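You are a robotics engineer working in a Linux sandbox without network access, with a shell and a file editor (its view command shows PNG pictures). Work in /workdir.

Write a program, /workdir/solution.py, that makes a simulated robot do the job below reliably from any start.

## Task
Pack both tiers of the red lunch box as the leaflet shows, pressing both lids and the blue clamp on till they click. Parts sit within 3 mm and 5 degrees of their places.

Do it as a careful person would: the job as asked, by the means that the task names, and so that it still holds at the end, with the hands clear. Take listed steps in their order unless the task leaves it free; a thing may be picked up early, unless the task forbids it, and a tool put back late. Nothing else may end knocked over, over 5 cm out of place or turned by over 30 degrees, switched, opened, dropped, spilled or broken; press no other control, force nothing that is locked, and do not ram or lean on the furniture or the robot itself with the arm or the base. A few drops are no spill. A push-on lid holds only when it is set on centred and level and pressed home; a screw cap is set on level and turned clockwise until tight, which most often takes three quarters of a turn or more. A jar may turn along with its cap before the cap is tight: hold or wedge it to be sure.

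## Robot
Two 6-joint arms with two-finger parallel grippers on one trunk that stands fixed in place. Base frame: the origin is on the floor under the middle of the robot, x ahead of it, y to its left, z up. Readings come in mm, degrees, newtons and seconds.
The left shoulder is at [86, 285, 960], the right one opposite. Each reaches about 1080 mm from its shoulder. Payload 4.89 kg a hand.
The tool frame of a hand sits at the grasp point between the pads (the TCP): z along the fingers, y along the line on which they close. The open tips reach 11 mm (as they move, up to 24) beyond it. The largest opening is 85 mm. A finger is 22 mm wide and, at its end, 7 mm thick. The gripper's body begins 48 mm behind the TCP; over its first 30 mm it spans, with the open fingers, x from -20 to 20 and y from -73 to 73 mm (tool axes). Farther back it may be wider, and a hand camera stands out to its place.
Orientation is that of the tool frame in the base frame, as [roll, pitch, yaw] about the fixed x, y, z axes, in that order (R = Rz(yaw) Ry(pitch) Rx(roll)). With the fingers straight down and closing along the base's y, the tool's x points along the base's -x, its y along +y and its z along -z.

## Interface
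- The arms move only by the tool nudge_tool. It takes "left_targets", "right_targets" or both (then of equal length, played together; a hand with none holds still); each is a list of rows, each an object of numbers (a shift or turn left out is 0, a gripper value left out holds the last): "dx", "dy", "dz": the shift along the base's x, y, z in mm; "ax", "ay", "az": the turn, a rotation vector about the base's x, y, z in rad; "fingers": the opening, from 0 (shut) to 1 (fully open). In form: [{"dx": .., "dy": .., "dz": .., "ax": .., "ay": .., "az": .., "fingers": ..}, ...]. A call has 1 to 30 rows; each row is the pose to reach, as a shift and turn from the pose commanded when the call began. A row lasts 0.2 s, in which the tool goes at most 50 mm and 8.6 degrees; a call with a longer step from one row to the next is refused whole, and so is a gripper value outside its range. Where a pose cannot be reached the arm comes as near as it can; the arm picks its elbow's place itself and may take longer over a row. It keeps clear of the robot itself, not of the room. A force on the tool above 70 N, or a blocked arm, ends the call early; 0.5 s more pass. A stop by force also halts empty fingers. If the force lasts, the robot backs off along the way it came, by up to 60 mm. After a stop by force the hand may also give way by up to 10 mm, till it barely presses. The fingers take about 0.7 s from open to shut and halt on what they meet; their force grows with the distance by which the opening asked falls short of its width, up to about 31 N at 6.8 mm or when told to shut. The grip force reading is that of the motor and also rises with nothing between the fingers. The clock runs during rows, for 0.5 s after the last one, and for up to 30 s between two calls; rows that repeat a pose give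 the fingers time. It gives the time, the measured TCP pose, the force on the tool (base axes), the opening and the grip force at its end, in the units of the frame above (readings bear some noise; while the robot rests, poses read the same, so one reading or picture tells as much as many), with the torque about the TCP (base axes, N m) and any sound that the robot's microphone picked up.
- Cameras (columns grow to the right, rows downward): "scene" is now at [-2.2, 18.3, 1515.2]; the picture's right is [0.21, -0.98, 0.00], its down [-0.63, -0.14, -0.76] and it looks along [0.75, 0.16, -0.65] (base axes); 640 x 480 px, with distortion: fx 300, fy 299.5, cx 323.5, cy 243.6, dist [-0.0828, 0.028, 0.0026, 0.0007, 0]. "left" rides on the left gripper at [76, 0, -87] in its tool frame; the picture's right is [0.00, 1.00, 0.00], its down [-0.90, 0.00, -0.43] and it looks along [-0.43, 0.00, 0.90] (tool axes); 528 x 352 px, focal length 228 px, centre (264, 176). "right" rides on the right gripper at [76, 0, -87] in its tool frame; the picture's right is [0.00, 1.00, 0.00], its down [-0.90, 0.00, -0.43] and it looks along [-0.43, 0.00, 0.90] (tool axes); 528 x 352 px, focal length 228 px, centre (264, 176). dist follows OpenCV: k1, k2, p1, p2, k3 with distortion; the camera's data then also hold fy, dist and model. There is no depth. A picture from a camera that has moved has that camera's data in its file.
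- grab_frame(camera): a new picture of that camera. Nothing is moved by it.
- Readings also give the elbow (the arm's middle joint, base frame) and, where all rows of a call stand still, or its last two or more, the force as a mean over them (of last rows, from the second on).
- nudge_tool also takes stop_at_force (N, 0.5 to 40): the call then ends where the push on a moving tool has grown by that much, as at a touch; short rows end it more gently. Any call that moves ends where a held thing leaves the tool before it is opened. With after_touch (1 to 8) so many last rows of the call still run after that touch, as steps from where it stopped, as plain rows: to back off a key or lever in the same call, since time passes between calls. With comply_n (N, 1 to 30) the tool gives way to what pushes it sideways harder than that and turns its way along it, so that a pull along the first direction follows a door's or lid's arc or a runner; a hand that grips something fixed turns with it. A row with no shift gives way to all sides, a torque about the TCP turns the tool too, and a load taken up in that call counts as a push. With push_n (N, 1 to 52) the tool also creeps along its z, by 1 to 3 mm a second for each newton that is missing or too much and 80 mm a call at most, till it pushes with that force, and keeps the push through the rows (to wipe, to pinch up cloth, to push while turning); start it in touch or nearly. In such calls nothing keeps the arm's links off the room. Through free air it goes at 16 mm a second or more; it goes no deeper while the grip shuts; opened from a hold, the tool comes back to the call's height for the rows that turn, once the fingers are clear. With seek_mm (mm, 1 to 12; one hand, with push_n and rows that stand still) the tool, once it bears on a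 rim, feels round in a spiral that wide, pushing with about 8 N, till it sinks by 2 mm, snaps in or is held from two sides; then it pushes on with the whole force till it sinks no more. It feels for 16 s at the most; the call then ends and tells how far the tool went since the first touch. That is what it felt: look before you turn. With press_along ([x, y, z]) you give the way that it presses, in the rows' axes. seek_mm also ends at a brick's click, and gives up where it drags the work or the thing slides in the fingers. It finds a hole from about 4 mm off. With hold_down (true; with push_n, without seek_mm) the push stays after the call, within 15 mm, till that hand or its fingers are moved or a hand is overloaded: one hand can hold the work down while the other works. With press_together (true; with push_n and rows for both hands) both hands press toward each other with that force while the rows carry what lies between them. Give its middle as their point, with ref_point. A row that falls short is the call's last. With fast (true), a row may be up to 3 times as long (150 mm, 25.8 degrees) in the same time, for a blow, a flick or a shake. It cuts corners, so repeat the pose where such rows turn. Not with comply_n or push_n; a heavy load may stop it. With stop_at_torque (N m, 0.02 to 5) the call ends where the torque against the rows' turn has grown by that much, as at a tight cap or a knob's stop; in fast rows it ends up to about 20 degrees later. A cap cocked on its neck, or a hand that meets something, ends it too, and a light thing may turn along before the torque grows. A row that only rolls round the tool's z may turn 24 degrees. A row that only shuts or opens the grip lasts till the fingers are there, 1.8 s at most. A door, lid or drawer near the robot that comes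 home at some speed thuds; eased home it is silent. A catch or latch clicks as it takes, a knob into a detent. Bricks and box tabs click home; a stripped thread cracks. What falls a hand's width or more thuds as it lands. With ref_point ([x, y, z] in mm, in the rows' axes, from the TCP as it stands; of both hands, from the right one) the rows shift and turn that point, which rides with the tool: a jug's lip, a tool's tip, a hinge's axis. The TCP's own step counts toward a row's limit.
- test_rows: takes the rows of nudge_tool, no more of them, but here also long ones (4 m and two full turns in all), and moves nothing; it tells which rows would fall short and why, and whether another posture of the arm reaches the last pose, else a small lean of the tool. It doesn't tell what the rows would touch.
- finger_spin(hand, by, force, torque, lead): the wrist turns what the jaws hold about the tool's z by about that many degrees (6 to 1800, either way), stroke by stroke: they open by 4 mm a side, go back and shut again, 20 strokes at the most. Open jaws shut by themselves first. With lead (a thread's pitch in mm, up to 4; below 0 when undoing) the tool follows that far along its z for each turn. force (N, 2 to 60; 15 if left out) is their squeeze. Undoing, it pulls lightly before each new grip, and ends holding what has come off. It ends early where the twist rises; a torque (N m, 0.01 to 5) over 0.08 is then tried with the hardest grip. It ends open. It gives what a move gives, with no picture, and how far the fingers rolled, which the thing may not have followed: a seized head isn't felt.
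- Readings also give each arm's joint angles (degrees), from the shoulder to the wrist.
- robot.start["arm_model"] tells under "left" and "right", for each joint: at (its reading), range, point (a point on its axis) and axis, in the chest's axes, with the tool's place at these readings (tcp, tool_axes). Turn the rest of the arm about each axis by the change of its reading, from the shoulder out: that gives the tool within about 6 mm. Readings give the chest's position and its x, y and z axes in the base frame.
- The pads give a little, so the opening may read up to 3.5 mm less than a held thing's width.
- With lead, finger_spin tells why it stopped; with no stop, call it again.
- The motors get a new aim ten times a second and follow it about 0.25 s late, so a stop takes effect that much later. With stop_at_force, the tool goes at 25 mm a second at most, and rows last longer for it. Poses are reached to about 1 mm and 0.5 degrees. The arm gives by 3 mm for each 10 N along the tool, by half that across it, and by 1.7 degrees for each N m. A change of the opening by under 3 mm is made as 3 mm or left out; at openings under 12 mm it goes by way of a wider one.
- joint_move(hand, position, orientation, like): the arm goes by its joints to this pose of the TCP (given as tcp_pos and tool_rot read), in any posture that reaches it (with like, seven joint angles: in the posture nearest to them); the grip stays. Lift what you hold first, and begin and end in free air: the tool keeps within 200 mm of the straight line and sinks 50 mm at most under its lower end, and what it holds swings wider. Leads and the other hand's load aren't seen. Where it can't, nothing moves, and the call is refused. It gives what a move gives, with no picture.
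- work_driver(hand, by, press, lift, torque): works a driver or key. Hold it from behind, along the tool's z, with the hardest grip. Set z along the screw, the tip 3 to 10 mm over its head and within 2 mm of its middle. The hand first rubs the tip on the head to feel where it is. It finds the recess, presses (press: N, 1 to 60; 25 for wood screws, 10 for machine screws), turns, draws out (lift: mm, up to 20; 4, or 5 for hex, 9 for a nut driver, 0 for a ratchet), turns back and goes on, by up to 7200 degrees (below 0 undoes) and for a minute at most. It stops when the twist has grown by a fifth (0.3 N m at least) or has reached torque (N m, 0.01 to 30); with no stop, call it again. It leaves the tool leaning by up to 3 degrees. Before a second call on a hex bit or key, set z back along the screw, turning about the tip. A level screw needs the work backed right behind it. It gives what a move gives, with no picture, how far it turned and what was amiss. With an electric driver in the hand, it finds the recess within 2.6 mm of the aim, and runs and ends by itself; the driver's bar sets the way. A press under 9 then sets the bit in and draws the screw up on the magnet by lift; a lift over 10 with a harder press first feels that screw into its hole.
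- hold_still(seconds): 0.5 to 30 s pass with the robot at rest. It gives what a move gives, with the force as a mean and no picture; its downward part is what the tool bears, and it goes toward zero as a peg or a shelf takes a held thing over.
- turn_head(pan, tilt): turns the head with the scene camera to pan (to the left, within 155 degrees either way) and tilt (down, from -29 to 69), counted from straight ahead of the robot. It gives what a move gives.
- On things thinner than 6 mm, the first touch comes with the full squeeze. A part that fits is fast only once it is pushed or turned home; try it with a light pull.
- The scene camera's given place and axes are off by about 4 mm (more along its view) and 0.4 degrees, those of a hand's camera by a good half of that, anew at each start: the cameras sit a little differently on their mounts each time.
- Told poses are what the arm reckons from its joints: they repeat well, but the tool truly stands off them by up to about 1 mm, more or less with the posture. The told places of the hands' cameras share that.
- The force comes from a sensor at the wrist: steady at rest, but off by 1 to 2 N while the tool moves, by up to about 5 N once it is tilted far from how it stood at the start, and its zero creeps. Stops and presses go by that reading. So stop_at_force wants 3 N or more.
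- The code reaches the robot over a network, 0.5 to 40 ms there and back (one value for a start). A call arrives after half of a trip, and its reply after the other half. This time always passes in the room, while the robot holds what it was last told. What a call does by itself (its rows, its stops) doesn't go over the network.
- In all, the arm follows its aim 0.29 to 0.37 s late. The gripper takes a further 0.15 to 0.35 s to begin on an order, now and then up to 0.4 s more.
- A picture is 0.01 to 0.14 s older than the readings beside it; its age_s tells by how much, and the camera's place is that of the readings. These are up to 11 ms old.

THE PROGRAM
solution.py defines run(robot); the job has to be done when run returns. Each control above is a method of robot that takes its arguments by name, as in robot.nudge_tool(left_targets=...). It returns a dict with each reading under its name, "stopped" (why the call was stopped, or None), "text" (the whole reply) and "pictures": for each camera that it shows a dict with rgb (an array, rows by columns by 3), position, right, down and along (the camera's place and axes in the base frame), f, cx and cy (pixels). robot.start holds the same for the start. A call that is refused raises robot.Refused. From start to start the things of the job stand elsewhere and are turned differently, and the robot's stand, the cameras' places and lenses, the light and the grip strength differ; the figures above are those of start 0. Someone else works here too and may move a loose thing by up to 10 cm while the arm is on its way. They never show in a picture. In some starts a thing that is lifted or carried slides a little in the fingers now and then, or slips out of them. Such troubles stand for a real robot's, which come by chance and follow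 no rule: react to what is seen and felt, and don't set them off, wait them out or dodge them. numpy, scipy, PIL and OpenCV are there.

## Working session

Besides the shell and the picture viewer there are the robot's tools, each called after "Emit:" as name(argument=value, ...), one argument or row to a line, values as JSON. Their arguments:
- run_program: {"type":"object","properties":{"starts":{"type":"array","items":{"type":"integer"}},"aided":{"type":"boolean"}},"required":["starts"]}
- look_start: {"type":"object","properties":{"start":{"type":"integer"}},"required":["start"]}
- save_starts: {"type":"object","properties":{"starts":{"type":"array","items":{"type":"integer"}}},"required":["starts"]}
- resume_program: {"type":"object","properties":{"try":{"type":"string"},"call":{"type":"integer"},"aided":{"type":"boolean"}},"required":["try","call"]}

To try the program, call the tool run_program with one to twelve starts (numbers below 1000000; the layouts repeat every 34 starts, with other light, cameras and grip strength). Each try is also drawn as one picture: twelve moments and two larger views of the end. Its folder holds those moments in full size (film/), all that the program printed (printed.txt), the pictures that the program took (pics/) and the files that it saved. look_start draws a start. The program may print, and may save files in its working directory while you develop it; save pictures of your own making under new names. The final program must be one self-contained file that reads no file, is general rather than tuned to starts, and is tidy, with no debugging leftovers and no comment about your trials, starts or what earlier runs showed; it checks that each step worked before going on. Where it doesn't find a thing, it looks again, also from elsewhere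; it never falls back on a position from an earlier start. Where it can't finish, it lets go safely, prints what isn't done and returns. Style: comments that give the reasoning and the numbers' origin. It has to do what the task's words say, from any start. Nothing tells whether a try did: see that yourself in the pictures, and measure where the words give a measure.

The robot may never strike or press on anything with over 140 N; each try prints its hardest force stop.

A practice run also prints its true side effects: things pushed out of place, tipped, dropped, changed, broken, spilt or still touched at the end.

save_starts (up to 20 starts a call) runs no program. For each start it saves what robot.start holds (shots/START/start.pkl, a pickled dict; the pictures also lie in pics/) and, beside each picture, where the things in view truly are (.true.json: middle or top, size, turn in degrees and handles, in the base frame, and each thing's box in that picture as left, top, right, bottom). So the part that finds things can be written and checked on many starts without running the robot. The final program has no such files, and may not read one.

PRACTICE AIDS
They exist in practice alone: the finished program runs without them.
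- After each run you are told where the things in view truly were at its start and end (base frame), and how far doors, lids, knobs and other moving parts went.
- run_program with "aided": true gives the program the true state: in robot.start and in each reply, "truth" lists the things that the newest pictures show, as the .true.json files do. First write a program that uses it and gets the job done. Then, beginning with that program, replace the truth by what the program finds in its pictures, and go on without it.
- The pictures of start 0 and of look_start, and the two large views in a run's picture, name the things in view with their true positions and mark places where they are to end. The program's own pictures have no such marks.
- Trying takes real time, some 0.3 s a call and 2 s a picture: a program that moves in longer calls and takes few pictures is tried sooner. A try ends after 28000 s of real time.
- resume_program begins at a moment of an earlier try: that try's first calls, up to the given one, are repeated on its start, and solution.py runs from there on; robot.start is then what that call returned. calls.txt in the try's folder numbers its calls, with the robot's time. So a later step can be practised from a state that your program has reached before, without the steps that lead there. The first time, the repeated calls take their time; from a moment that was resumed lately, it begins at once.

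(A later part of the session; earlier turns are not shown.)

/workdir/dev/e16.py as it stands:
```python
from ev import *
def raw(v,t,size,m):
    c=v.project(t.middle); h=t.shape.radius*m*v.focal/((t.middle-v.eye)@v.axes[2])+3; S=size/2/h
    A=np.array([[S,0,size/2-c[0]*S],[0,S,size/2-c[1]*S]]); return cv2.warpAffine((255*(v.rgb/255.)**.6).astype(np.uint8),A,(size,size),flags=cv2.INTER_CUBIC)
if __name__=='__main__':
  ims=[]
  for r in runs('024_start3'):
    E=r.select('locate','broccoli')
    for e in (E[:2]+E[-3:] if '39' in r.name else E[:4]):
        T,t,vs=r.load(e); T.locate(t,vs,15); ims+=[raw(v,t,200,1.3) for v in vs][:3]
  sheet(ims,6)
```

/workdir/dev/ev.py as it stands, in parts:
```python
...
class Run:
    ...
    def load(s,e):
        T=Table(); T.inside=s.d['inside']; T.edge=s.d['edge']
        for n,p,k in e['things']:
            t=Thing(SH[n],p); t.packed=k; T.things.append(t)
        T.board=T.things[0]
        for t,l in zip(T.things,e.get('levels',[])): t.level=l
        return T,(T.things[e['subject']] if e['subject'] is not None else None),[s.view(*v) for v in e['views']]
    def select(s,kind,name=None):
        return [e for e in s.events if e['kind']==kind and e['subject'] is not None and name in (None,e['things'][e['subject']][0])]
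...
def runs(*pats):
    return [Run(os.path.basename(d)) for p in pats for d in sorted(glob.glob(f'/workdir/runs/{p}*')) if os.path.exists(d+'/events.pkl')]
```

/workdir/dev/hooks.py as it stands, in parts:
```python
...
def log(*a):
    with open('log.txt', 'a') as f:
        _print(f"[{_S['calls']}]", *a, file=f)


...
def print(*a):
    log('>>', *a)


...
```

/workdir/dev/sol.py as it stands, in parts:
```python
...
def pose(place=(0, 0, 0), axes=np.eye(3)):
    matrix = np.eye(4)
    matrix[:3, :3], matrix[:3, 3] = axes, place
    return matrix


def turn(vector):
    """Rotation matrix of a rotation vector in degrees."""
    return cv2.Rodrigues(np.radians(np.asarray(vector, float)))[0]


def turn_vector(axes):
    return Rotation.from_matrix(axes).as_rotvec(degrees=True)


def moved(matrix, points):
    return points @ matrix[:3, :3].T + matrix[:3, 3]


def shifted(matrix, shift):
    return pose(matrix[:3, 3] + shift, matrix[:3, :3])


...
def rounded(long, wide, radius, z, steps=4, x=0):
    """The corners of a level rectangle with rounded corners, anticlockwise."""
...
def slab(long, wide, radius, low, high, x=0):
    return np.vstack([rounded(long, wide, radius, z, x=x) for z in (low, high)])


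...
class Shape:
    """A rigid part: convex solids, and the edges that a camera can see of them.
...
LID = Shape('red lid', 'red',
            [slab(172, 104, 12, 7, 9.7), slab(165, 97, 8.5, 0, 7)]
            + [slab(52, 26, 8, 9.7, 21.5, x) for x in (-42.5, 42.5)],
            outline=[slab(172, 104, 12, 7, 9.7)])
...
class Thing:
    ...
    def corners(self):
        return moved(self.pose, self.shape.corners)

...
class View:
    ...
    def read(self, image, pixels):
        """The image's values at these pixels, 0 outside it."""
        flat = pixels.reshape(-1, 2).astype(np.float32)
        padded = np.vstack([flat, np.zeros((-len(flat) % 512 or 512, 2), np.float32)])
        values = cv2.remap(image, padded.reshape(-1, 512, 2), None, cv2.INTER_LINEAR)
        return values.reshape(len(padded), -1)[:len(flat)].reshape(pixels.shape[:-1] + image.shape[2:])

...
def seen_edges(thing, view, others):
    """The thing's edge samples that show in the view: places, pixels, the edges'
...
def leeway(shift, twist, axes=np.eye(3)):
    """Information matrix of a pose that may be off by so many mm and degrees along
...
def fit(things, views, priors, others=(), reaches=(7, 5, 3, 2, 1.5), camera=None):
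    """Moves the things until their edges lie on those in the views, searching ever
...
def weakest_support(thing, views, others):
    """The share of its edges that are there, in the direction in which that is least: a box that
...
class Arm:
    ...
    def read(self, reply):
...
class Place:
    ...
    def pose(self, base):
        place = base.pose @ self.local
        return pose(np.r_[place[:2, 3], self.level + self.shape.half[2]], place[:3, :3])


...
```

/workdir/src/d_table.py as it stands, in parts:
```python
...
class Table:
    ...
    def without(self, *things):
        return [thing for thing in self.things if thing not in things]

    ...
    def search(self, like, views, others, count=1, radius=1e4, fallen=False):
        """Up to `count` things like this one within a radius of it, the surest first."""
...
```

```bash
cd /workdir/dev; cat ev.py; cat e23.py; cat ../src/c_vision.py
```

```text
from data import *
np.set_printoptions(suppress=True, precision=2, linewidth=200)
SH={s.name:s for s in vars(sol).values() if isinstance(s,Shape)}
NAME = {'lunch box': BOX, 'box divider': DIVIDER, 'side dish tier': TIER, 'rice roll': ROLL, 'sesame toast finger': TOAST, 'salad cup': SALAD, 'stew cup': STEW, 'omelette slice': OMELETTE, 'small sausage': SAUSAGE, 'cherry tomato': TOMATO, 'broccoli floret': BROCCOLI}
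class Run:
    def __init__(s,name):
        s.dir=f'/workdir/runs/{name}'; s.name=name; s.d=pickle.load(open(s.dir+'/events.pkl','rb')); s.cams={}
        for k,v in s.d['cameras'].items():
            c=Camera.__new__(Camera); c.__dict__.update(v); s.cams[k]=c
        s.events=s.d['events']
        files=sorted((f for f in glob.glob(s.dir+'/pics/*.png') if not os.path.basename(f).startswith('000')),key=lambda f:int(os.path.basename(f).split('_')[0]))
        grabs=[int(l.split()[0]) for l in open(s.dir+'/calls.txt') if 'grab_frame' in l]
        s.files=dict(zip(grabs[::-1],files[::-1]))
    def view(s,n,side,tool,op):
        v=View(cv2.imread(s.files[n])[:,:,::-1].copy(),s.cams[side],tool,op); v.number=n; return v
    def load(s,e):
        T=Table(); T.inside=s.d['inside']; T.edge=s.d['edge']
        for n,p,k in e['things']:
            t=Thing(SH[n],p); t.packed=k; T.things.append(t)
        T.board=T.things[0]
        for t,l in zip(T.things,e.get('levels',[])): t.level=l
        return T,(T.things[e['subject']] if e['subject'] is not None else None),[s.view(*v) for v in e['views']]
    def select(s,kind,name=None):
        return [e for e in s.events if e['kind']==kind and e['subject'] is not None and name in (None,e['things'][e['subject']][0])]
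def true(e,thing):
    c=[t for t in e['truth'] if NAME.get(t['name']) is thing.shape]
    return min(c,key=lambda t:length(thing.middle-t['centre'])) if c else None
def runs(*pats):
    return [Run(os.path.basename(d)) for p in pats for d in sorted(glob.glob(f'/workdir/runs/{p}*')) if os.path.exists(d+'/events.pkl')]
from e16 import *
ims=[]
def show(run,name,call,m=1.5,S=210,both=True):
    r=Run(run); e=[e for e in r.select('locate',name) if e['call']==call][0]
    T,t,vs=r.load(e); b=t.middle; T.locate(t,vs,15); tr=true(e,t); print(run,call,'belief',b,'found',t.middle,'true',tr and (tr['centre'],tr['tilt']),round(t.score,2),[ (o.shape.name,o.middle.round()) for o in T.without(t) if length(o.middle-t.middle)<45])
    for v in (vs*3)[:3]: ims.append(raw(v,t,S,m)); ims.append(crop(v,t,T.things,S,m))
if __name__=='__main__':
    for a in sys.argv[2:]:
        run,call=a.split(':'); show(run,sys.argv[1],int(call))
    sheet(ims,6)


# -------------------------------------------------------------------- vision

class Camera:
    """What is learned about one hand camera during the job."""

    # How far the told mount may be off: turn (degrees), shift (mm), zoom (%).
    DOUBT = np.array([0.3, 0.3, 0.3, 2.5, 2.5, 4, 0.3])

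    def __init__(self, picture, tool):
        axes = np.array([picture[key] for key in ('right', 'down', 'along')], float).T
        self.mount = inverse(tool) @ pose(picture['position'], axes)
        self.size = np.array(picture['rgb'].shape[1::-1])
        self.focal, self.centre = picture['f'], np.array([picture['cx'], picture['cy']]) - 0.5
        self.error = np.zeros(7)
        self.balance = np.ones(3, np.float32)


class View:
    """One picture, with the fingers masked out.  The camera's place is worked out from
    the tool's, so that what it measures shares the small errors of its own arm."""

    def __init__(self, rgb, camera, tool, opening):
        self.rgb, self.camera, self.tool = rgb, camera, tool
        self.size, self.centre = camera.size, camera.centre
        self.maps = {}
        self.update()
        self.free = self.finger_mask(opening)

    def update(self):
        """Takes over the camera's present calibration."""
        told, error = self.tool @ self.camera.mount, self.camera.error
        self.axes = turn(error[:3]) @ told[:3, :3].T
        self.eye = moved(told, error[3:6])
        self.focal = self.camera.focal * (1 + error[6] / 100)

    def project(self, points):
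        local = (points - self.eye) @ self.axes.T
        return local[..., :2] / np.maximum(local[..., 2:], 1) * self.focal + self.centre

    def paint(self, canvas, points, value):
        if ((points - self.eye) @ self.axes[2]).max() > 1:
            pixels = np.clip(self.project(points), -3e4, 3e4).round().astype(np.int32)
            cv2.fillConvexPoly(canvas, cv2.convexHull(pixels), value)

    def finger_mask(self, opening):
        fingers = np.zeros(self.size[::-1], np.uint8)
        for x0, x1, y0, y1, z0, z1 in hand_blocks(opening)[:7]:
            for side in (-1, 1):
                self.paint(fingers, moved(self.tool, block((x0, x1), (side * y0, side * y1), (z0, z1))), 1)
        # The border also covers the mount's error of a few mm.
        free = 1 - cv2.dilate(fingers, np.ones((11, 11)))
        free[:2] = free[-2:] = free[:, :2] = free[:, -2:] = 0
        return free

    def ignoring(self, thing):
        """A copy in which a part in the hand is masked out too."""
        cover, other = np.zeros_like(self.free), copy.copy(self)
        for points in thing.shape.outline:
            self.paint(cover, moved(thing.pose, points), 1)
        other.free = self.free * (1 - cv2.dilate(cover, disc(15)))
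        self.level = other.level        # a white part must not pass for the table
        return other

    def read(self, image, pixels):
        """The image's values at these pixels, 0 outside it."""
        flat = pixels.reshape(-1, 2).astype(np.float32)
        padded = np.vstack([flat, np.zeros((-len(flat) % 512 or 512, 2), np.float32)])
        values = cv2.remap(image, padded.reshape(-1, 512, 2), None, cv2.INTER_LINEAR)
        return values.reshape(len(padded), -1)[:len(flat)].reshape(pixels.shape[:-1] + image.shape[2:])

    def greys(self):
        """Places and colours of the roughly neutral pixels where the table may be."""
        pixels = self.project(block(np.arange(580, 1000, 5), np.arange(-560, 680, 5), [TABLE]))
        pixels = pixels[self.read(self.free, pixels) > 0]
        colours = self.read(self.rgb, pixels).astype(float)
        grey = (np.ptp(colours, axis=1) < 0.22 * colours.max(1)) & (colours.mean(1) > 60)
        return pixels[grey], colours[grey]

    def level(self):
        """The table's brightness, as a smooth function over the picture: the exposure
        changes from picture to picture, and the lamps light the table unevenly."""
        def terms(pixels):
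            u, v = np.moveaxis((pixels - self.centre) / self.centre, -1, 0)
            return np.stack([np.ones_like(u), u, v, u * u, u * v, v * v], -1)

        pixels, colours = self.greys()
        usual = 125.0
        known, brightness = terms(pixels), np.log(colours.mean(1) / usual)
        model = np.r_[np.median(np.r_[brightness, np.zeros(40)]), np.zeros(5)]
        for scale in (0.2, 0.1, 0.1, 0.07):
            weighted = known.T / (1 + ((brightness - known @ model) / scale) ** 2) ** 2
            model = np.linalg.solve(weighted @ known + 12 * np.eye(6), weighted @ brightness)
        everywhere = terms(np.indices(self.size).T) @ model
        return usual * np.exp(np.clip(everywhere, -0.45, 0.4)).astype(np.float32)[..., None]

    def balanced(self):
        return self.rgb / (self.camera.balance * self.level)

    def contrast(self):
        """Brightness, red-green and yellow-blue.  Brightness counts less, since
        shadows have edges too; the root evens out dark and bright regions."""
        r, g, b = np.sqrt(self.balanced() + 0.1).transpose(2, 0, 1) * 260
        return np.dstack([(r + g + b) / 4.5, r - g, (r + g) / 2 - b])

    def colour(self, name):
        """How much each pixel looks like this colour, 0 to 255."""
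        if name not in self.maps:
            self.maps[name] = (255 * cv2.GaussianBlur(self.classify(name).astype(np.float32), (0, 0), 0.8)
                               ).astype(np.uint8)
        return self.maps[name]

    def classify(self, name):
        smooth = cv2.GaussianBlur(self.balanced(), (0, 0), 0.7)
        hue, saturation, value = cv2.split(cv2.cvtColor(smooth, cv2.COLOR_RGB2HSV))
        hue = (hue + 60) % 360 - 60

        def within(colour):
            return np.logical_and.reduce([(low <= channel) & (channel <= high) for channel, (low, high)
                                          in zip((hue, saturation, value), COLOURS[colour])])

        def closed(mask, size):
            return cv2.morphologyEx(mask.astype(np.uint8), cv2.MORPH_CLOSE, disc(size))

        if name in COLOURS:
            return within(name)
        if name == 'rice':
            return closed(within('white') | within('black'), 5)
        if name == 'salad':
            return closed(within('green'), 21)
        # Toast has the board's colour, but a redder crust with pale seeds on it.
        blue = smooth[..., 2]
        seeds = within('wood') & (blue - cv2.morphologyEx(blue, cv2.MORPH_OPEN, disc(7)) > 0.09)
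        crust = (26 < hue) & (hue < 33.8) & (saturation > 0.47) & (saturation < 0.75) & (value > 0.8)
        crust = closed(seeds | crust, 7)
        return crust if name == 'crust' else np.maximum(crust, within('wood'))


def disc(size):
    return cv2.getStructuringElement(cv2.MORPH_ELLIPSE, (size, size))


def hidden(points, eye, things):
    """Which of the points some thing hides from the eye."""
    result = np.zeros(len(points), bool)
    if not len(points):
        return result
    points = points + 3 * unit(eye - points)     # what a thing rests on does not hide it
    middle = points.mean(0)
    spread = np.linalg.norm(points - middle, axis=1).max()
    for thing in things:
        along = np.clip((thing.middle - eye) @ (middle - eye) / length(middle - eye) ** 2, 0, 1)
        if length(eye + along * (middle - eye) - thing.middle) > thing.shape.radius + spread:
            continue
        local = inverse(thing.pose)
        planes = np.vstack(thing.shape.planes)
        starts = np.cumsum([0] + [len(p) for p in thing.shape.planes[:-1]])
        # The solids are shrunk a little so that they do not hide their own surface.
        at_eye = planes[:, :3] @ moved(local, eye) + planes[:, 3] + 0.4
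        at_point = moved(local, points) @ planes[:, :3].T + planes[:, 3] + 0.4
        slope = at_eye - at_point
        crossing = at_eye / np.where(np.abs(slope) < 1e-9, 1e-9, slope)
        enter = np.maximum.reduceat(np.where(slope >= 0, crossing, 0), starts, axis=1)
        leave = np.minimum.reduceat(np.where(slope < 0, crossing, 1), starts, axis=1)
        result |= (enter < leave).any(1)
    return result


def seen_edges(thing, view, others):
    """The thing's edge samples that show in the view: places, pixels, the edges'
    normals in the picture (outward on the outline), spacing, and which are outline."""
    edges, axes = thing.shape.edges, thing.pose[:3, :3]
    sight = unit(moved(inverse(thing.pose), view.eye) - edges[:, :3])
    facing = np.stack([(sight * edges[:, k:k + 3]).sum(1) for k in (6, 9)])
    outline = facing[0] * facing[1] < 0
    keep = outline | ((facing.min(0) > 0.15) & (edges[:, 12] > 0))
    edges, outline = edges[keep], outline[keep]
    points = moved(thing.pose, edges[:, :3])
    pixels = view.project(points)
    keep = view.read(view.free, pixels) > 0
    keep[keep] = ~hidden(points[keep], view.eye, others + [thing] * (len(thing.shape.planes) > 1))
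    edges, outline, points, pixels = edges[keep], outline[keep], points[keep], pixels[keep]
    along = view.project(points + edges[:, 3:6] @ axes.T) - pixels
    normals = unit(along)[:, ::-1] * (1, -1)
    outward = view.project(points + (edges[:, 6:9] + edges[:, 9:12]) @ axes.T) - pixels
    normals *= np.where((normals * outward).sum(1) < 0, -1, 1)[:, None]
    if thing.packed and thing.shape.form != 'flat':
        pixels += 0.5 * normals * outline[:, None]      # in the dark of the box, blur makes food look larger
    return points, pixels, normals, np.linalg.norm(along, axis=1), outline


def match_edges(view, colour, pixels, normals, outline, reach):
    """For each sample, how far along its normal the picture's edge is, and how clear."""
    step = 0.5 if reach < 4 else 1.0
    offsets = np.arange(-reach - 1, reach + 1.01, step)
    across = pixels[:, None] + offsets[:, None] * normals[:, None]
    aside = (normals[:, ::-1] * (1, -1))[:, None]
    profile = view.read(view.contrast, np.stack([across - aside, across, across + aside])).mean(0)
    strength = np.linalg.norm(profile[:, 2:] - profile[:, :-2], axis=2) / (2 * step)
    if reach > 2:
        # From afar, the right edge is the one where the thing's colour ends.
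        mask = view.read(view.colour(colour), across) / 255
        strength = np.minimum(strength, 15 + strength / 4)
        strength += 50 * np.maximum(mask[:, :-2] - mask[:, 2:], 0) * outline[:, None] / (2 * step)
    offsets = offsets[1:-1]
    peak = (strength[:, 1:-1] >= strength[:, :-2]) & (strength[:, 1:-1] >= strength[:, 2:])
    best = np.argmax((strength * np.exp(-(offsets / reach) ** 2))[:, 1:-1] * peak, axis=1)
    rows = np.arange(len(pixels))
    before, at, after = (strength[rows, best + k] for k in range(3))
    found = peak[rows, best]
    refined = offsets[best + 1] + found * step * (before - after) / np.minimum(2 * (before - 2 * at + after), -1e-6)
    return refined, found * np.clip((at - 2) / 8, 0, 1)


def leeway(shift, twist, axes=np.eye(3)):
    """Information matrix of a pose that may be off by so many mm and degrees along
    and about the axes."""
    matrix = np.zeros((6, 6))
    for k, doubt in ((0, shift), (3, twist)):
        matrix[k:k + 3, k:k + 3] = axes @ np.diag(np.ones(3) / np.square(doubt)) @ axes.T
    return matrix


LOOSE = leeway(20, 20)
RESTING = leeway((30, 30, 0.03), (0.02, 0.02, 30))


def fit(things, views, priors, others=(), reaches=(7, 5, 3, 2, 1.5), camera=None):
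    """Moves the things until their edges lie on those in the views, searching ever
    more narrowly (reaches, in pixels).  Each prior holds a thing near where it was.
    If the views' camera is given, its errors are found along with the poses."""
    starts = [thing.pose for thing in things]
    size = 6 * len(things) + 7
    lens = np.arange(size - 7, size)
    for reach in reaches:
        information, pull, groups = np.zeros((size, size)), np.zeros(size), []
        for i, (thing, start, prior) in enumerate(zip(things, starts, priors)):
            own = np.arange(6 * i, 6 * i + 6)
            information[np.ix_(own, own)] = prior + LOOSE
            pull[own] = prior @ np.r_[start[:3, 3] - thing.middle, turn_vector(start[:3, :3] @ thing.pose[:3, :3].T)]
            rest = [other for other in (*others, *things) if other is not thing]
            for view in views:
                points, pixels, normals, spacing, outline = seen_edges(thing, view, rest)
                if len(points) < 6:
                    continue
                miss, clear = match_edges(view, thing.shape.colour, pixels, normals, outline, reach)
                local = (points - view.eye) @ view.axes.T
                gain = np.c_[normals, -(normals * local[:, :2]).sum(1) / local[:, 2]] * view.focal / local[:, 2:]
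                world = gain @ view.axes
                slopes, columns = [world, np.radians(np.cross(points - thing.middle, world))], own
                if camera:
                    slopes += [np.radians(np.cross(local, gain)), -gain,
                               (normals * (pixels - view.centre)).sum(1, keepdims=True) / 100]
                    columns = np.r_[own, lens]
                groups.append((columns, np.hstack(slopes), miss, clear * np.minimum(spacing, 1.5)))
        information[lens, lens] = Camera.DOUBT ** -2.0
        pull[lens] = -camera.error * Camera.DOUBT ** -2.0 if camera else 0
        change = np.zeros(size)
        for scale in (reach / 2, reach / 3, reach / 4):
            matrix, vector = information.copy(), pull.copy()
            for columns, slopes, miss, weight in groups:
                robust = weight / (1 + ((miss - slopes @ change[columns]) / scale) ** 2) / max(scale, 1) ** 2
                matrix[np.ix_(columns, columns)] += slopes.T @ (slopes * robust[:, None])
                vector[columns] += slopes.T @ (miss * robust)
            change = np.linalg.solve(matrix, vector)
        for i, thing in enumerate(things):
            step = change[6 * i:6 * i + 6]
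            thing.pose = pose(thing.middle + step[:3], turn(step[3:]) @ thing.pose[:3, :3])
        if camera:
            camera.error = camera.error + change[lens]
            for view in views:
                view.update()


def seen_skin(thing, view, others, samples):
    """The skin samples' pixels, and which of them face the view and are not hidden."""
    points = moved(thing.pose, samples[:, :3])
    pixels = view.project(points)
    facing = (unit(view.eye - points) * (samples[:, 3:] @ thing.pose[:3, :3].T)).sum(1)
    keep = (facing > 0.3) & (view.read(view.free, pixels) > 0)
    keep[keep] = ~hidden(points[keep], view.eye, list(others) + [thing] * (len(thing.shape.planes) > 1))
    return pixels, keep


def in_view(thing, views, others):
    """Whether enough of the thing should show in one of the views to judge it by."""
    facing = [max((unit(view.eye - thing.middle) @ thing.pose[:3, :3] @ thing.shape.sparse[:, 3:].T > 0.3).sum(), 1)
              for view in views]
    return any(length(view.eye - thing.middle) < 400
               and seen_skin(thing, view, others, thing.shape.sparse)[1].sum() > 0.5 * count
               for view, count in zip(views, facing))


def edge_support(thing, view, others):
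    """For the thing's edge samples in the view: how well each is borne out (0 to 1),
    its length in pixels, and the level direction across it."""
    _, pixels, normals, spacing, outline = seen_edges(thing, view, list(others))
    if len(pixels) < 6:
        return np.empty((0, 4))
    miss, clear = match_edges(view, thing.shape.colour, pixels, normals, outline, 2)
    return np.c_[np.sqrt(clear) / (1 + (miss / 0.8) ** 2), spacing, unit(normals @ view.axes[:2, :2])]


def support(thing, views, others):
    """How well the views bear out the thing's pose, 0 to 1: the share of its edges
    that are there, times a factor for its colour."""
    edges, colours = np.vstack([edge_support(thing, view, others) for view in views]), [np.full(1, 0.5)]
    for view in views:
        pixels, seen = seen_skin(thing, view, others, thing.shape.sparse)
        colours.append(view.read(view.colour(thing.shape.colour), pixels[seen]) / 255)
    share = edges[:, 0] @ edges[:, 1] / (edges[:, 1].sum() + 5)
    return share * min(1.0, 0.2 + 1.4 * np.concatenate(colours).mean())


def weakest_support(thing, views, others):
    """The share of its edges that are there, in the direction in which that is least: a box that
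    is shifted along its length still fits on two sides.  The hand's shadow does not spoil this."""
    edges = np.vstack([edge_support(thing, view, others) for view in views])
    ways = thing.pose[:2, :2] if thing.tilt < 45 else np.eye(2)
    weights = edges[:, 1:2] * (edges[:, 2:] @ ways) ** 4
    return float(((edges[:, 0] @ weights + 10) / (weights.sum(0) + 20)).min())


def strewn(shape, poses, views, others):
    """For each pose of a roll or toast, how much its sesame stands out in the views against
    other spots on its top: about 1 where the pose is right, half that in a blurred picture,
    and up to 0.3 where it is wrong.  Where the top is not to be seen, it is taken as 0.33."""
    seeds, middle = SESAME[shape], poses[:, :3, 3].mean(0)
    spots = np.stack([np.c_[np.roll(seeds[:, 0], k * len(seeds) // 5), seeds[:, 1:]] for k in range(5)], 1)
    points = np.einsum('pij,skj->pski', poses[:, :3, :3], spots) + poses[:, None, None, :3, 3]
    total, weight, usual = 0.033, 0.1, 0.17 if shape is ROLL else 0.11
    for view in views:
        scale, blue = view.focal / length(view.eye - middle), view.rgb[..., 2] + np.float32(1)
        bare = cv2.morphologyEx(blue, cv2.MORPH_CLOSE if shape is ROLL else cv2.MORPH_OPEN, disc(int(5 * scale) | 1))
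        pixels, facing = view.project(points), poses[:, None, :3, 2] @ unit(view.eye - middle)
        specks = view.read(cv2.GaussianBlur(np.abs(blue - bare) / np.maximum(blue, bare), (0, 0), scale / 2), pixels)
        seen = (facing > 0.35) & (view.read(view.free, pixels[..., 0, :]) > 0)
        seen[seen] = ~hidden(points[seen][:, 0], view.eye, others)
        share = seen * (facing * scale) ** 2
        total += (share * (specks[..., 0] - specks[..., 1:].mean(-1))).mean(1) / usual
        weight += share.mean(1)
    return total / weight


def crowned(thing, views, others, tops):
    """How well each of these directions suits as a floret's top, -1 to 1: the stem is
    yellowish (red over blue by a fifth of the table's brightness) and the crown is not."""
    around, crown = unit(thing.shape.skin[:, :3]), 0
    points = thing.middle + 10 * around
    for view in views:
        facing, pixels = around @ unit(view.eye - thing.middle), view.project(points)
        seen = (facing > 0.45) & (view.read(view.free, pixels) > 0) & ~hidden(points, view.eye, others)
        red, _, blue = view.read(view.balanced(), pixels).T
        crown = crown + np.clip((0.1 - red + blue) / 0.04, -1, 1) * seen * facing
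    return np.clip(5 * tops @ around.T + 1, -1, 1) @ crown / (np.abs(crown).sum() + 1)
```

```bash
cd /workdir/dev; cat > e50.py <<'EOF'
from ev import *
import sys
ims=[]
for a in sys.argv[1:]:
    run,call=a.split(':'); r=Run(run)
    e=[e for e in r.events if e['kind']=='load' and e['call']==int(call)][0]
    T,t,vs=r.load(e); v=vs[0]; others=T.without(t); before=t.pose
    prior = leeway((3, 0.7, 1), (0.3, 6, 1), v.tool[:3, :3])
    out=[]
    for sag in (0,3,6,10):
      for tilt in (-4,0,4):
        t.pose=shifted(before,Z*-sag); t.pose=v.tool@pose(axes=turn(Y*tilt))@inverse(v.tool)@t.pose
        fit([t],[v],[prior],others,(10,6,4,3,2,1.5))
        d=inverse(v.tool)@t.pose; d0=inverse(v.tool)@before
        out.append((weakest_support(t,[v],others),sag,tilt,d[:3,3]-d0[:3,3],turn_vector(d[:3,:3]@d0[:3,:3].T),t.pose))
    print(a,'hold',d0[:3,3])
    for o in sorted(out,key=lambda o:-o[0])[:5]: print('  %.2f'%o[0],*o[1:5])
    t.pose=[o for o in out if o[1]==0 and o[2]==0][0][5]
    im=cv2.resize(v.rgb,None,fx=1.5,fy=1.5,interpolation=cv2.INTER_CUBIC)
    for p in seen_edges(t,v,others)[1]: cv2.circle(im,tuple(((p+0.5)*1.5-0.5).round().astype(int)),1,(0,255,0),-1)
    ims.append(im)
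while len(ims)%2: ims.append(0*ims[0])
cv2.imwrite('/workdir/tmp/a.png',np.vstack([np.hstack(ims[i:i+2]) for i in range(0,len(ims),2)])[:,:,::-1])
EOF
python e50.py 041_start144:1101 041_start144:1229 041_start167:1252 041_start167:1380
```

```text
041_start144:1101 hold [-42.5    0.    25.03]
  0.52 6 -4 [1.37 0.3  3.33] [-0.01  3.5  -0.07]
  0.51 3 0 [1.43 0.3  3.48] [-0.01  3.73 -0.03]
  0.51 0 4 [1.49 0.3  3.52] [-0.    3.82 -0.03]
  0.49 10 0 [2.15 0.23 7.76] [-0.02  7.96  0.07]
  0.48 10 -4 [1.78 0.09 5.4 ] [0.   5.73 0.18]
041_start144:1229 hold [-42.5   -0.    25.03]
  0.58 3 -4 [ 0.83 -0.22 -0.16] [ 0.01 -0.36  0.2 ]
  0.57 0 -4 [ 0.65  0.08 -2.8 ] [-0.   -3.05 -0.04]
  0.57 0 0 [ 0.84 -0.26 -0.02] [ 0.01 -0.01  0.35]
  0.55 0 4 [ 1.05 -0.46  1.78] [0.01 1.75 0.5 ]
  0.55 6 -4 [ 0.92 -0.33  1.66] [0.04 1.6  0.38]
041_start167:1252 hold [-42.5    0.    25.03]
  0.62 6 -4 [ 1.24 -0.09  2.95] [0.01 2.55 0.1 ]
  0.62 3 0 [ 1.3  -0.12  3.1 ] [-0.01  2.79  0.11]
  0.60 0 4 [ 1.29 -0.09  3.11] [0.   2.84 0.06]
  0.59 3 4 [ 1.62 -0.05  4.51] [-0.    4.31  0.04]
  0.59 6 0 [ 1.59 -0.05  4.37] [0.   4.18 0.03]
041_start167:1380 hold [-42.5    0.    25.03]
  0.60 0 0 [ 0.8 -0.3  0.3] [ 0.02 -0.86  0.35]
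  0.60 3 -4 [ 0.74 -0.31  0.17] [ 0.03 -1.08  0.33]
  0.55 6 -4 [ 1.05 -0.4   2.08] [0.03 1.17 0.36]
  0.55 3 0 [ 1.1  -0.41  2.16] [0.01 1.31 0.36]
  0.55 0 4 [ 1.12 -0.4   2.22] [-0.    1.37  0.34]
```

View /workdir/tmp/a.png

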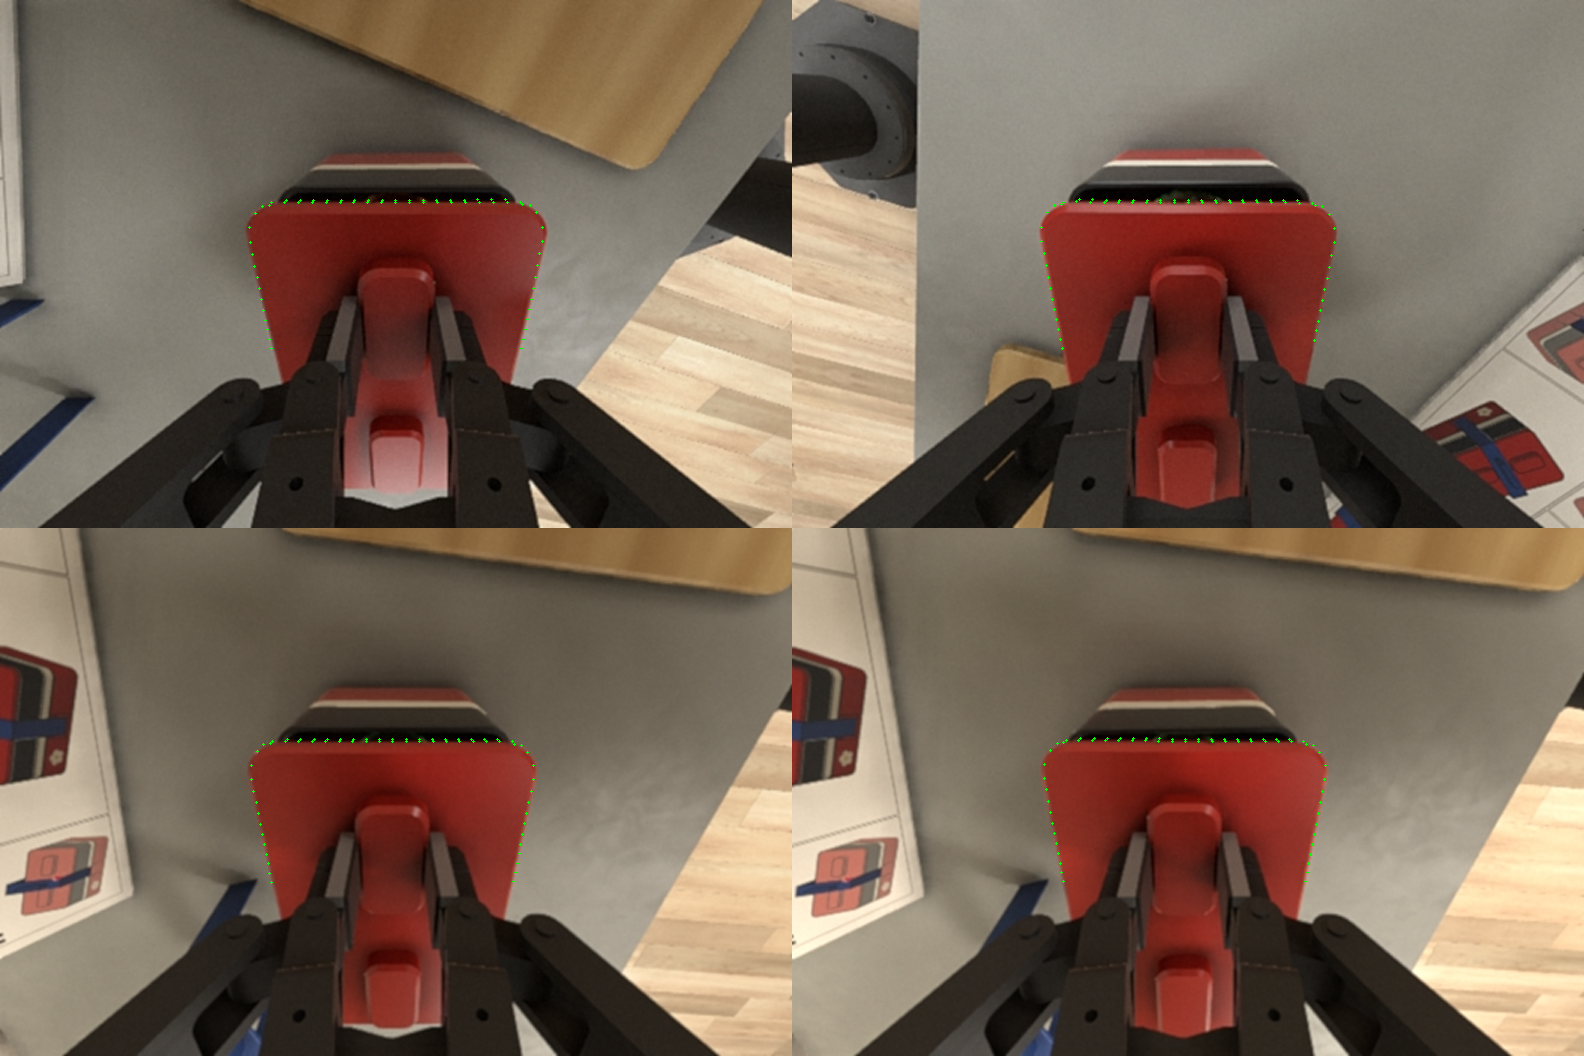

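```bash
cd /workdir/runs; awk -F'[][]' '$2>=465 && $2<=560' 041_start144/log.txt | cut -c1-170 | head -24; echo; awk -F'[][]' '$2>=700 && $2<=735' 041_start143/log.txt | cut -c1-170 | head -12; cd ../dev; python e50.py 041_start144:$(grep -m1 -B1 "upper tier does not" ../runs/041_start144/log.txt | head -1 | sed 's/\[\([0-9]*\)\].*/\1/') 041_start144:$(grep -B1 "upper tier does not" ../runs/041_start144/log.txt | tail -2 | head -1 | sed 's/\[\([0-9]*\)\].*/\1/')
```

```text
[471]   locate upper tier r15 True at [757.8 436.4 753. ] s0.67 moved 0.1 err [-0.2  0.4 -0. ] yaw -0.0 tilt 0/0 
[471] MOVE upper tier left -> place c0.0 g0.0 w3 lean 0>0 tilt 0>0
[478]   close w3.0 True 2.9/34.8 
[486]   in hand s0.65 shift [0. 0. 0.] turn [0. 0. 0.] opening 2.9 err [ 0.1 -0.6  0.4] yaw 0.1 tilt 0/0
[486] >> Trying again: the upper tier does not sit in the hand as it should.
[490]   let go at bottom 7.1 F [-0.4 -0.7  1.7] opening 2.9>19.0
[497]   locate upper tier r15 True at [747.6 428.3 753. ] s0.68 moved 7.6 err [-0.4  0.3 -0. ] yaw -0.1 tilt 0/0 
[497] MOVE upper tier left -> place c0.0 g0.0 w3 lean 0>0 tilt 0>0
[504]   close w3.0 True 2.9/35.5 
[513]   in hand s0.64 shift [0. 0. 0.] turn [0. 0. 0.] opening 2.9 err [ 0.6  0.7 -0.1] yaw 0.2 tilt 1/2
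[513] >> Trying again: the upper tier does not sit in the hand as it should.
[516]   let go at bottom 11.2 F [-0.1 -1.3  1.3] opening 2.9>19.0
[524]   locate upper tier r15 True at [748.4 428.3 753. ] s0.70 moved 11.3 err [ 0.4  0.3 -0. ] yaw -0.3 tilt 0/0 
[524] MOVE upper tier left -> place c1.5 g0.0 w3 lean 0>0 tilt 0>0
[531]   close w3.0 True 2.9/35.1 
[539]   in hand s0.75 shift [-0.1  0.4  3.2] turn [-0.1  0.2  0.1] opening 2.9 err [ 0.1  1.1 -0.1] yaw 0.1 tilt 0/0
[539]   follow white lid s0.67 moved [ 0.4 -0.4 -0. ] -0.55 (no truth)
[549]   press from -0.4: True -0.4/5N/0.1 -0.5/8N/0.1 -0.4/1N/0.1
[549]   let go at bottom 54.4 F [ 0.1 -0.8  0.7] opening 2.9>19.0
[557]   follow white lid s0.51 moved [ 1.  -0.5  0. ] -0.39 (no truth)
[557]   locate upper tier r15 True at [776.1 192.3 808. ] s0.63 moved 1.2 err [0.1 0.3 0. ] yaw -0.3 tilt 0/0 
[557]   check upper tier ok [0.2 0.4 0. ] turn 0.4 

[700]   follow upper tier s0.71 moved [0.1 0.2 0. ] -0.08 err [0.1 0.8 0.1] yaw -0.2 tilt 0/0
[700]   locate omelette slice r15 True at [747.  104.6 805.8] s0.55 moved 0.7 err [-0.   1.6  0.8] yaw -1.7 tilt 0/0 
[700]   check omelette slice ok [ 0.3  1.1 -0. ] turn 1.5 TRUE [-0.5  1.2 -0. ] tilt 0
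[708]   locate sausage r15 True at [ 831.  -308.9  750.8] s0.49 moved 0.7 err [-0.   1.1 -0.2] yaw 2.5 tilt 0/0 
[708] MOVE sausage right -> place c5.9 g0.8 w44 lean 0>0 tilt 0>0
[720]   close w44.0 True 42.5/9.0 42.5/8.8
[729]   follow upper tier s0.49 moved [-0.3  1.4  0. ] 0.02 err [-0.2  2.2  0.2] yaw -0.2 tilt 0/0
[731]   let go at bottom 63.6 F [-0.9  0.   0.6] opening 42.5>47.0
041_start144:486 hold [  0.   -50.5   27.35]
  0.79 10 0 [0.88 0.02 7.82] [0.12 0.14 0.08]
  0.79 6 -4 [0.82 0.2  7.47] [-0.12  0.05  0.04]
  0.79 10 -4 [0.87 0.03 7.81] [0.12 0.13 0.08]
  0.60 3 0 [0.45 0.23 4.57] [-0.07 -0.17 -0.01]
  0.59 6 0 [0.98 0.25 7.37] [-0.07  0.81 -0.02]
041_start144:513 hold [-0.   50.5  27.35]
  0.79 10 0 [-0.32  0.26 10.32] [ 0.04 -1.32  0.15]
  0.79 10 -4 [-0.33  0.25 10.3 ] [ 0.05 -1.33  0.15]
  0.57 6 0 [-0.69  0.15  7.12] [ 0.04 -1.63  0.23]
  0.57 6 -4 [-1.02  0.13  7.65] [ 0.12 -3.66  0.21]
  0.55 3 0 [-0.74 -0.02  6.8 ] [ 0.21 -1.74  0.27]
```

View /workdir/tmp/a.png

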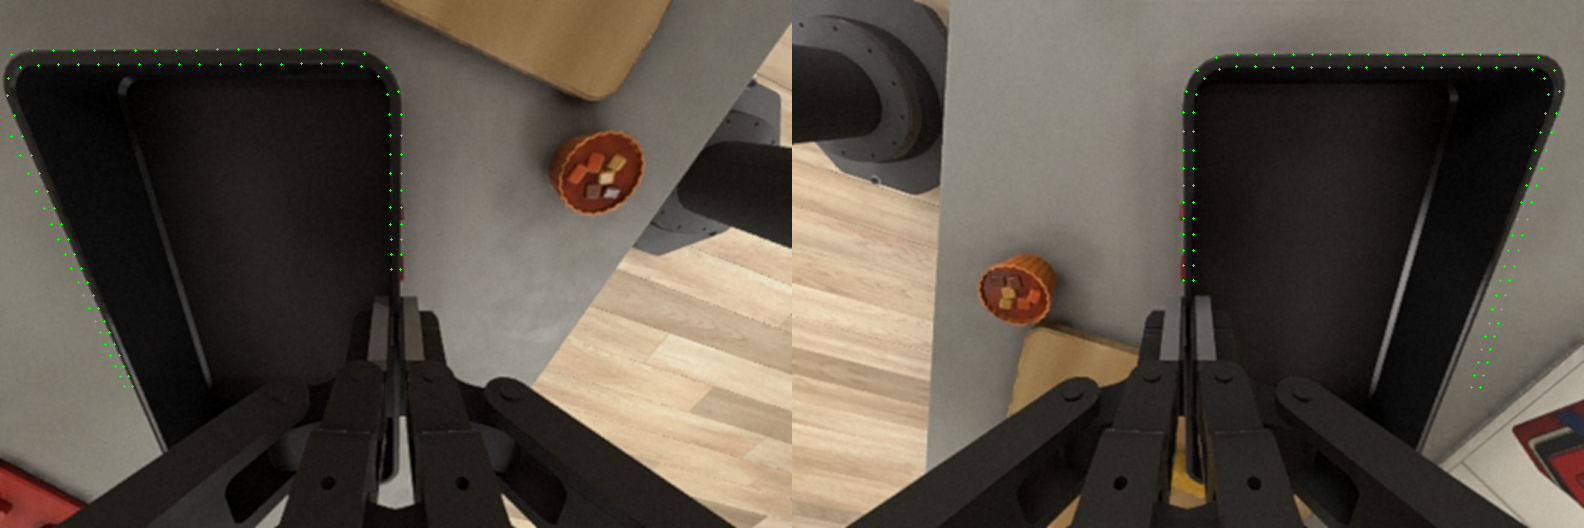

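```bash
cd /workdir/dev; cat > e51.py <<'EOF'
from ev import *
import sys,re
def about(prior,lever):
    J=np.eye(6); J[:3,3:]=np.radians(np.cross(np.eye(3),lever)).T
    return J.T@prior@J
knobs=[(rounded(50,24,7,21.5,x=x),Z) for x in (-42.5,42.5)]
LID2=Shape('red lid','red',[slab(172,104,12,7,9.7),slab(165,97,8.5,0,7)]+[slab(52,26,8,9.7,21.5,x) for x in (-42.5,42.5)],outline=[slab(172,104,12,7,9.7)],lines=knobs)
for r in runs(*sys.argv[2:]):
    L=open(r.dir+'/log.txt').read().splitlines()
    for e in r.select('load',sys.argv[1]):
        T,t,vs=r.load(e); v=vs[0]; others=T.without(t); before=t.pose
        nxt=[l for l in L if int(l[1:l.index(']')])>e['call'] and ('feel at' in l or 'press from' in l or 'let go' in l)][0]
        m=re.search(r'above (\S+) lever (\[.*?\]) F (\S+)|press from (\S+):|(let go)',nxt)
        if m.group(5): continue
        line=f"{r.name[1:]}:{e['call']} {('press '+m.group(4)) if m.group(4) else 'FEEL '+m.group(1)+m.group(2)}".ljust(46)
        for shape in (t.shape,)+((LID2,) if t.shape is LID else ()):
          t.shape=shape; out=[]
          prior = about(leeway((3, 0.7, 1), (0.3, 4, 1), v.tool[:3, :3]), v.tool[:3,3]+v.tool[:3,2]*12-before[:3,3])
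          for sag,tilt in ((0,0),(0,-4),(0,4),(5,0),(10,0)):
            P=v.tool@pose(Z*12); t.pose=P@pose(axes=turn(Y*tilt))@inverse(P)@shifted(before,Z*-sag)
            fit([t],[v],[prior],others,(10,6,4,3,2,1.5))
            d=inverse(v.tool)@t.pose; d0=inverse(v.tool)@before
            out.append((weakest_support(t,[v],others)-sag/70-abs(tilt)/150,(moved(before,t.shape.corners)[:,2].min()-t.corners()[:,2].min()),turn_vector(d[:3,:3]@d0[:3,:3].T)[1]))
          o=max(out); line+=f' | s{o[0]:.2f} drop {o[1]:4.1f} tilt {o[2]:4.1f} (from0 s{out[0][0]:.2f} {out[0][1]:4.1f})'
        print(line)
EOF
python e51.py "red lid" 041 040 039 038 037
```

```text
41_start136:1244 FEEL 6.4[75.9 27.6]           | s0.60 drop  5.2 tilt  2.4 (from0 s0.60  5.2) | s0.58 drop  0.4 tilt  0.4 (from0 s0.58  0.4)
41_start136:1271 press 0.4                     | s0.61 drop  3.6 tilt  1.7 (from0 s0.61  3.6) | s0.64 drop  1.2 tilt  0.7 (from0 s0.64  1.2)
41_start138:950 FEEL 2.7[-76.7  -0. ]          | s0.45 drop  1.6 tilt -0.3 (from0 s0.45  1.6) | s0.51 drop  2.5 tilt -2.4 (from0 s0.51  2.5)
41_start140:1339 press -0.0                    | s0.50 drop  1.0 tilt  0.5 (from0 s0.50  1.0) | s0.57 drop  1.1 tilt  0.4 (from0 s0.57  1.1)
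41_start141:1059 press 0.6                     | s0.59 drop  0.6 tilt  0.3 (from0 s0.59  0.6) | s0.61 drop -0.2 tilt -0.7 (from0 s0.61 -0.2)
41_start142:1001 FEEL 6.0[-92.5   6. ]         | s0.58 drop  6.9 tilt  2.9 (from0 s0.58  6.9) | s0.58 drop  1.8 tilt  0.7 (from0 s0.58  1.8)
41_start142:1028 press 0.3                     | s0.58 drop  2.0 tilt  1.1 (from0 s0.58  2.0) | s0.57 drop  0.9 tilt -1.1 (from0 s0.57  0.9)
41_start143:1136 press 0.1                     | s0.62 drop  0.3 tilt -0.6 (from0 s0.62  0.3) | s0.58 drop  1.9 tilt -3.1 (from0 s0.58  1.9)
41_start144:1101 FEEL 8.8[-114.1   49.4]       | s0.50 drop  9.7 tilt  4.1 (from0 s0.50  9.7) | s0.53 drop  3.7 tilt  1.5 (from0 s0.53  3.7)
41_start144:1128 FEEL 7.4[-75.4  20.7]         | s0.51 drop  8.2 tilt  4.2 (from0 s0.51  8.2) | s0.53 drop  2.0 tilt  1.6 (from0 s0.53  2.0)
41_start144:1166 FEEL 7.6[-52.7 -39. ]         | s0.55 drop  8.1 tilt  4.0 (from0 s0.55  8.1) | s0.51 drop  0.9 tilt  0.8 (from0 s0.51  0.9)
41_start144:1229 FEEL 2.5[ -1.9 -88.6]         | s0.57 drop -0.1 tilt  0.2 (from0 s0.57 -0.1) | s0.57 drop  1.1 tilt -2.0 (from0 s0.57  1.4)
41_start167:1252 FEEL 5.1[47.1 22.3]           | s0.62 drop  5.9 tilt  2.6 (from0 s0.62  5.9) | s0.58 drop  2.8 tilt  1.2 (from0 s0.58  2.8)
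41_start167:1279 FEEL 4.7[59.5 18.4]           | s0.52 drop  4.0 tilt  3.3 (from0 s0.52  4.0) | s0.56 drop -0.1 tilt  1.5 (from0 s0.56 -0.1)
41_start167:1317 FEEL 8.5[ 61.6 -17.6]         | s0.57 drop  4.8 tilt  2.5 (from0 s0.57  4.8) | s0.59 drop  0.6 tilt  0.6 (from0 s0.59  0.6)
41_start167:1380 press 0.8                     | s0.60 drop  1.0 tilt -0.1 (from0 s0.60  1.0) | s0.62 drop  1.7 tilt -1.5 (from0 s0.62  1.7)
41_start168:865 press -0.2                     | s0.72 drop  0.1 tilt  0.0 (from0 s0.72  0.1) | s0.61 drop  1.2 tilt -1.8 (from0 s0.61  1.2)
40_start105:968 press 2.1                      | s0.69 drop  0.2 tilt -0.4 (from0 s0.69  0.2) | s0.64 drop  1.0 tilt -1.9 (from0 s0.64  1.0)
40_start121:972 press 0.2                      | s0.65 drop  0.8 tilt  0.0 (from0 s0.65  0.8) | s0.54 drop  2.0 tilt  0.7 (from0 s0.53  0.8)
40_start122:1219 press 1.2                     | s0.61 drop  1.4 tilt -1.1 (from0 s0.61  1.4) | s0.61 drop  2.2 tilt -2.4 (from0 s0.61  2.2)
40_start128:1443 FEEL 3.0[48.2 20.6]           | s0.59 drop  4.6 tilt  1.6 (from0 s0.59  4.6) | s0.60 drop  3.6 tilt  1.2 (from0 s0.60  3.6)
40_start129:885 press 1.7                      | s0.53 drop  1.4 tilt -1.5 (from0 s0.53  1.4) | s0.58 drop  1.9 tilt -2.5 (from0 s0.58  1.9)
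40_start130:1179 press 0.6                     | s0.68 drop  0.4 tilt -0.7 (from0 s0.68  0.5) | s0.59 drop  1.1 tilt -1.4 (from0 s0.59  1.1)
40_start131:1090 press 1.0                     | s0.63 drop  1.4 tilt -1.4 (from0 s0.63  1.4) | s0.63 drop  2.1 tilt -2.4 (from0 s0.63  2.1)
40_start132:955 press 1.1                      | s0.65 drop  1.8 tilt -1.9 (from0 s0.65  1.8) | s0.62 drop  2.3 tilt -2.9 (from0 s0.62  2.3)
40_start135:1126 FEEL 2.6[ 31.5 -27. ]         | s0.70 drop  1.0 tilt -2.0 (from0 s0.70  1.0) | s0.63 drop  1.5 tilt -3.0 (from0 s0.63  1.5)
```

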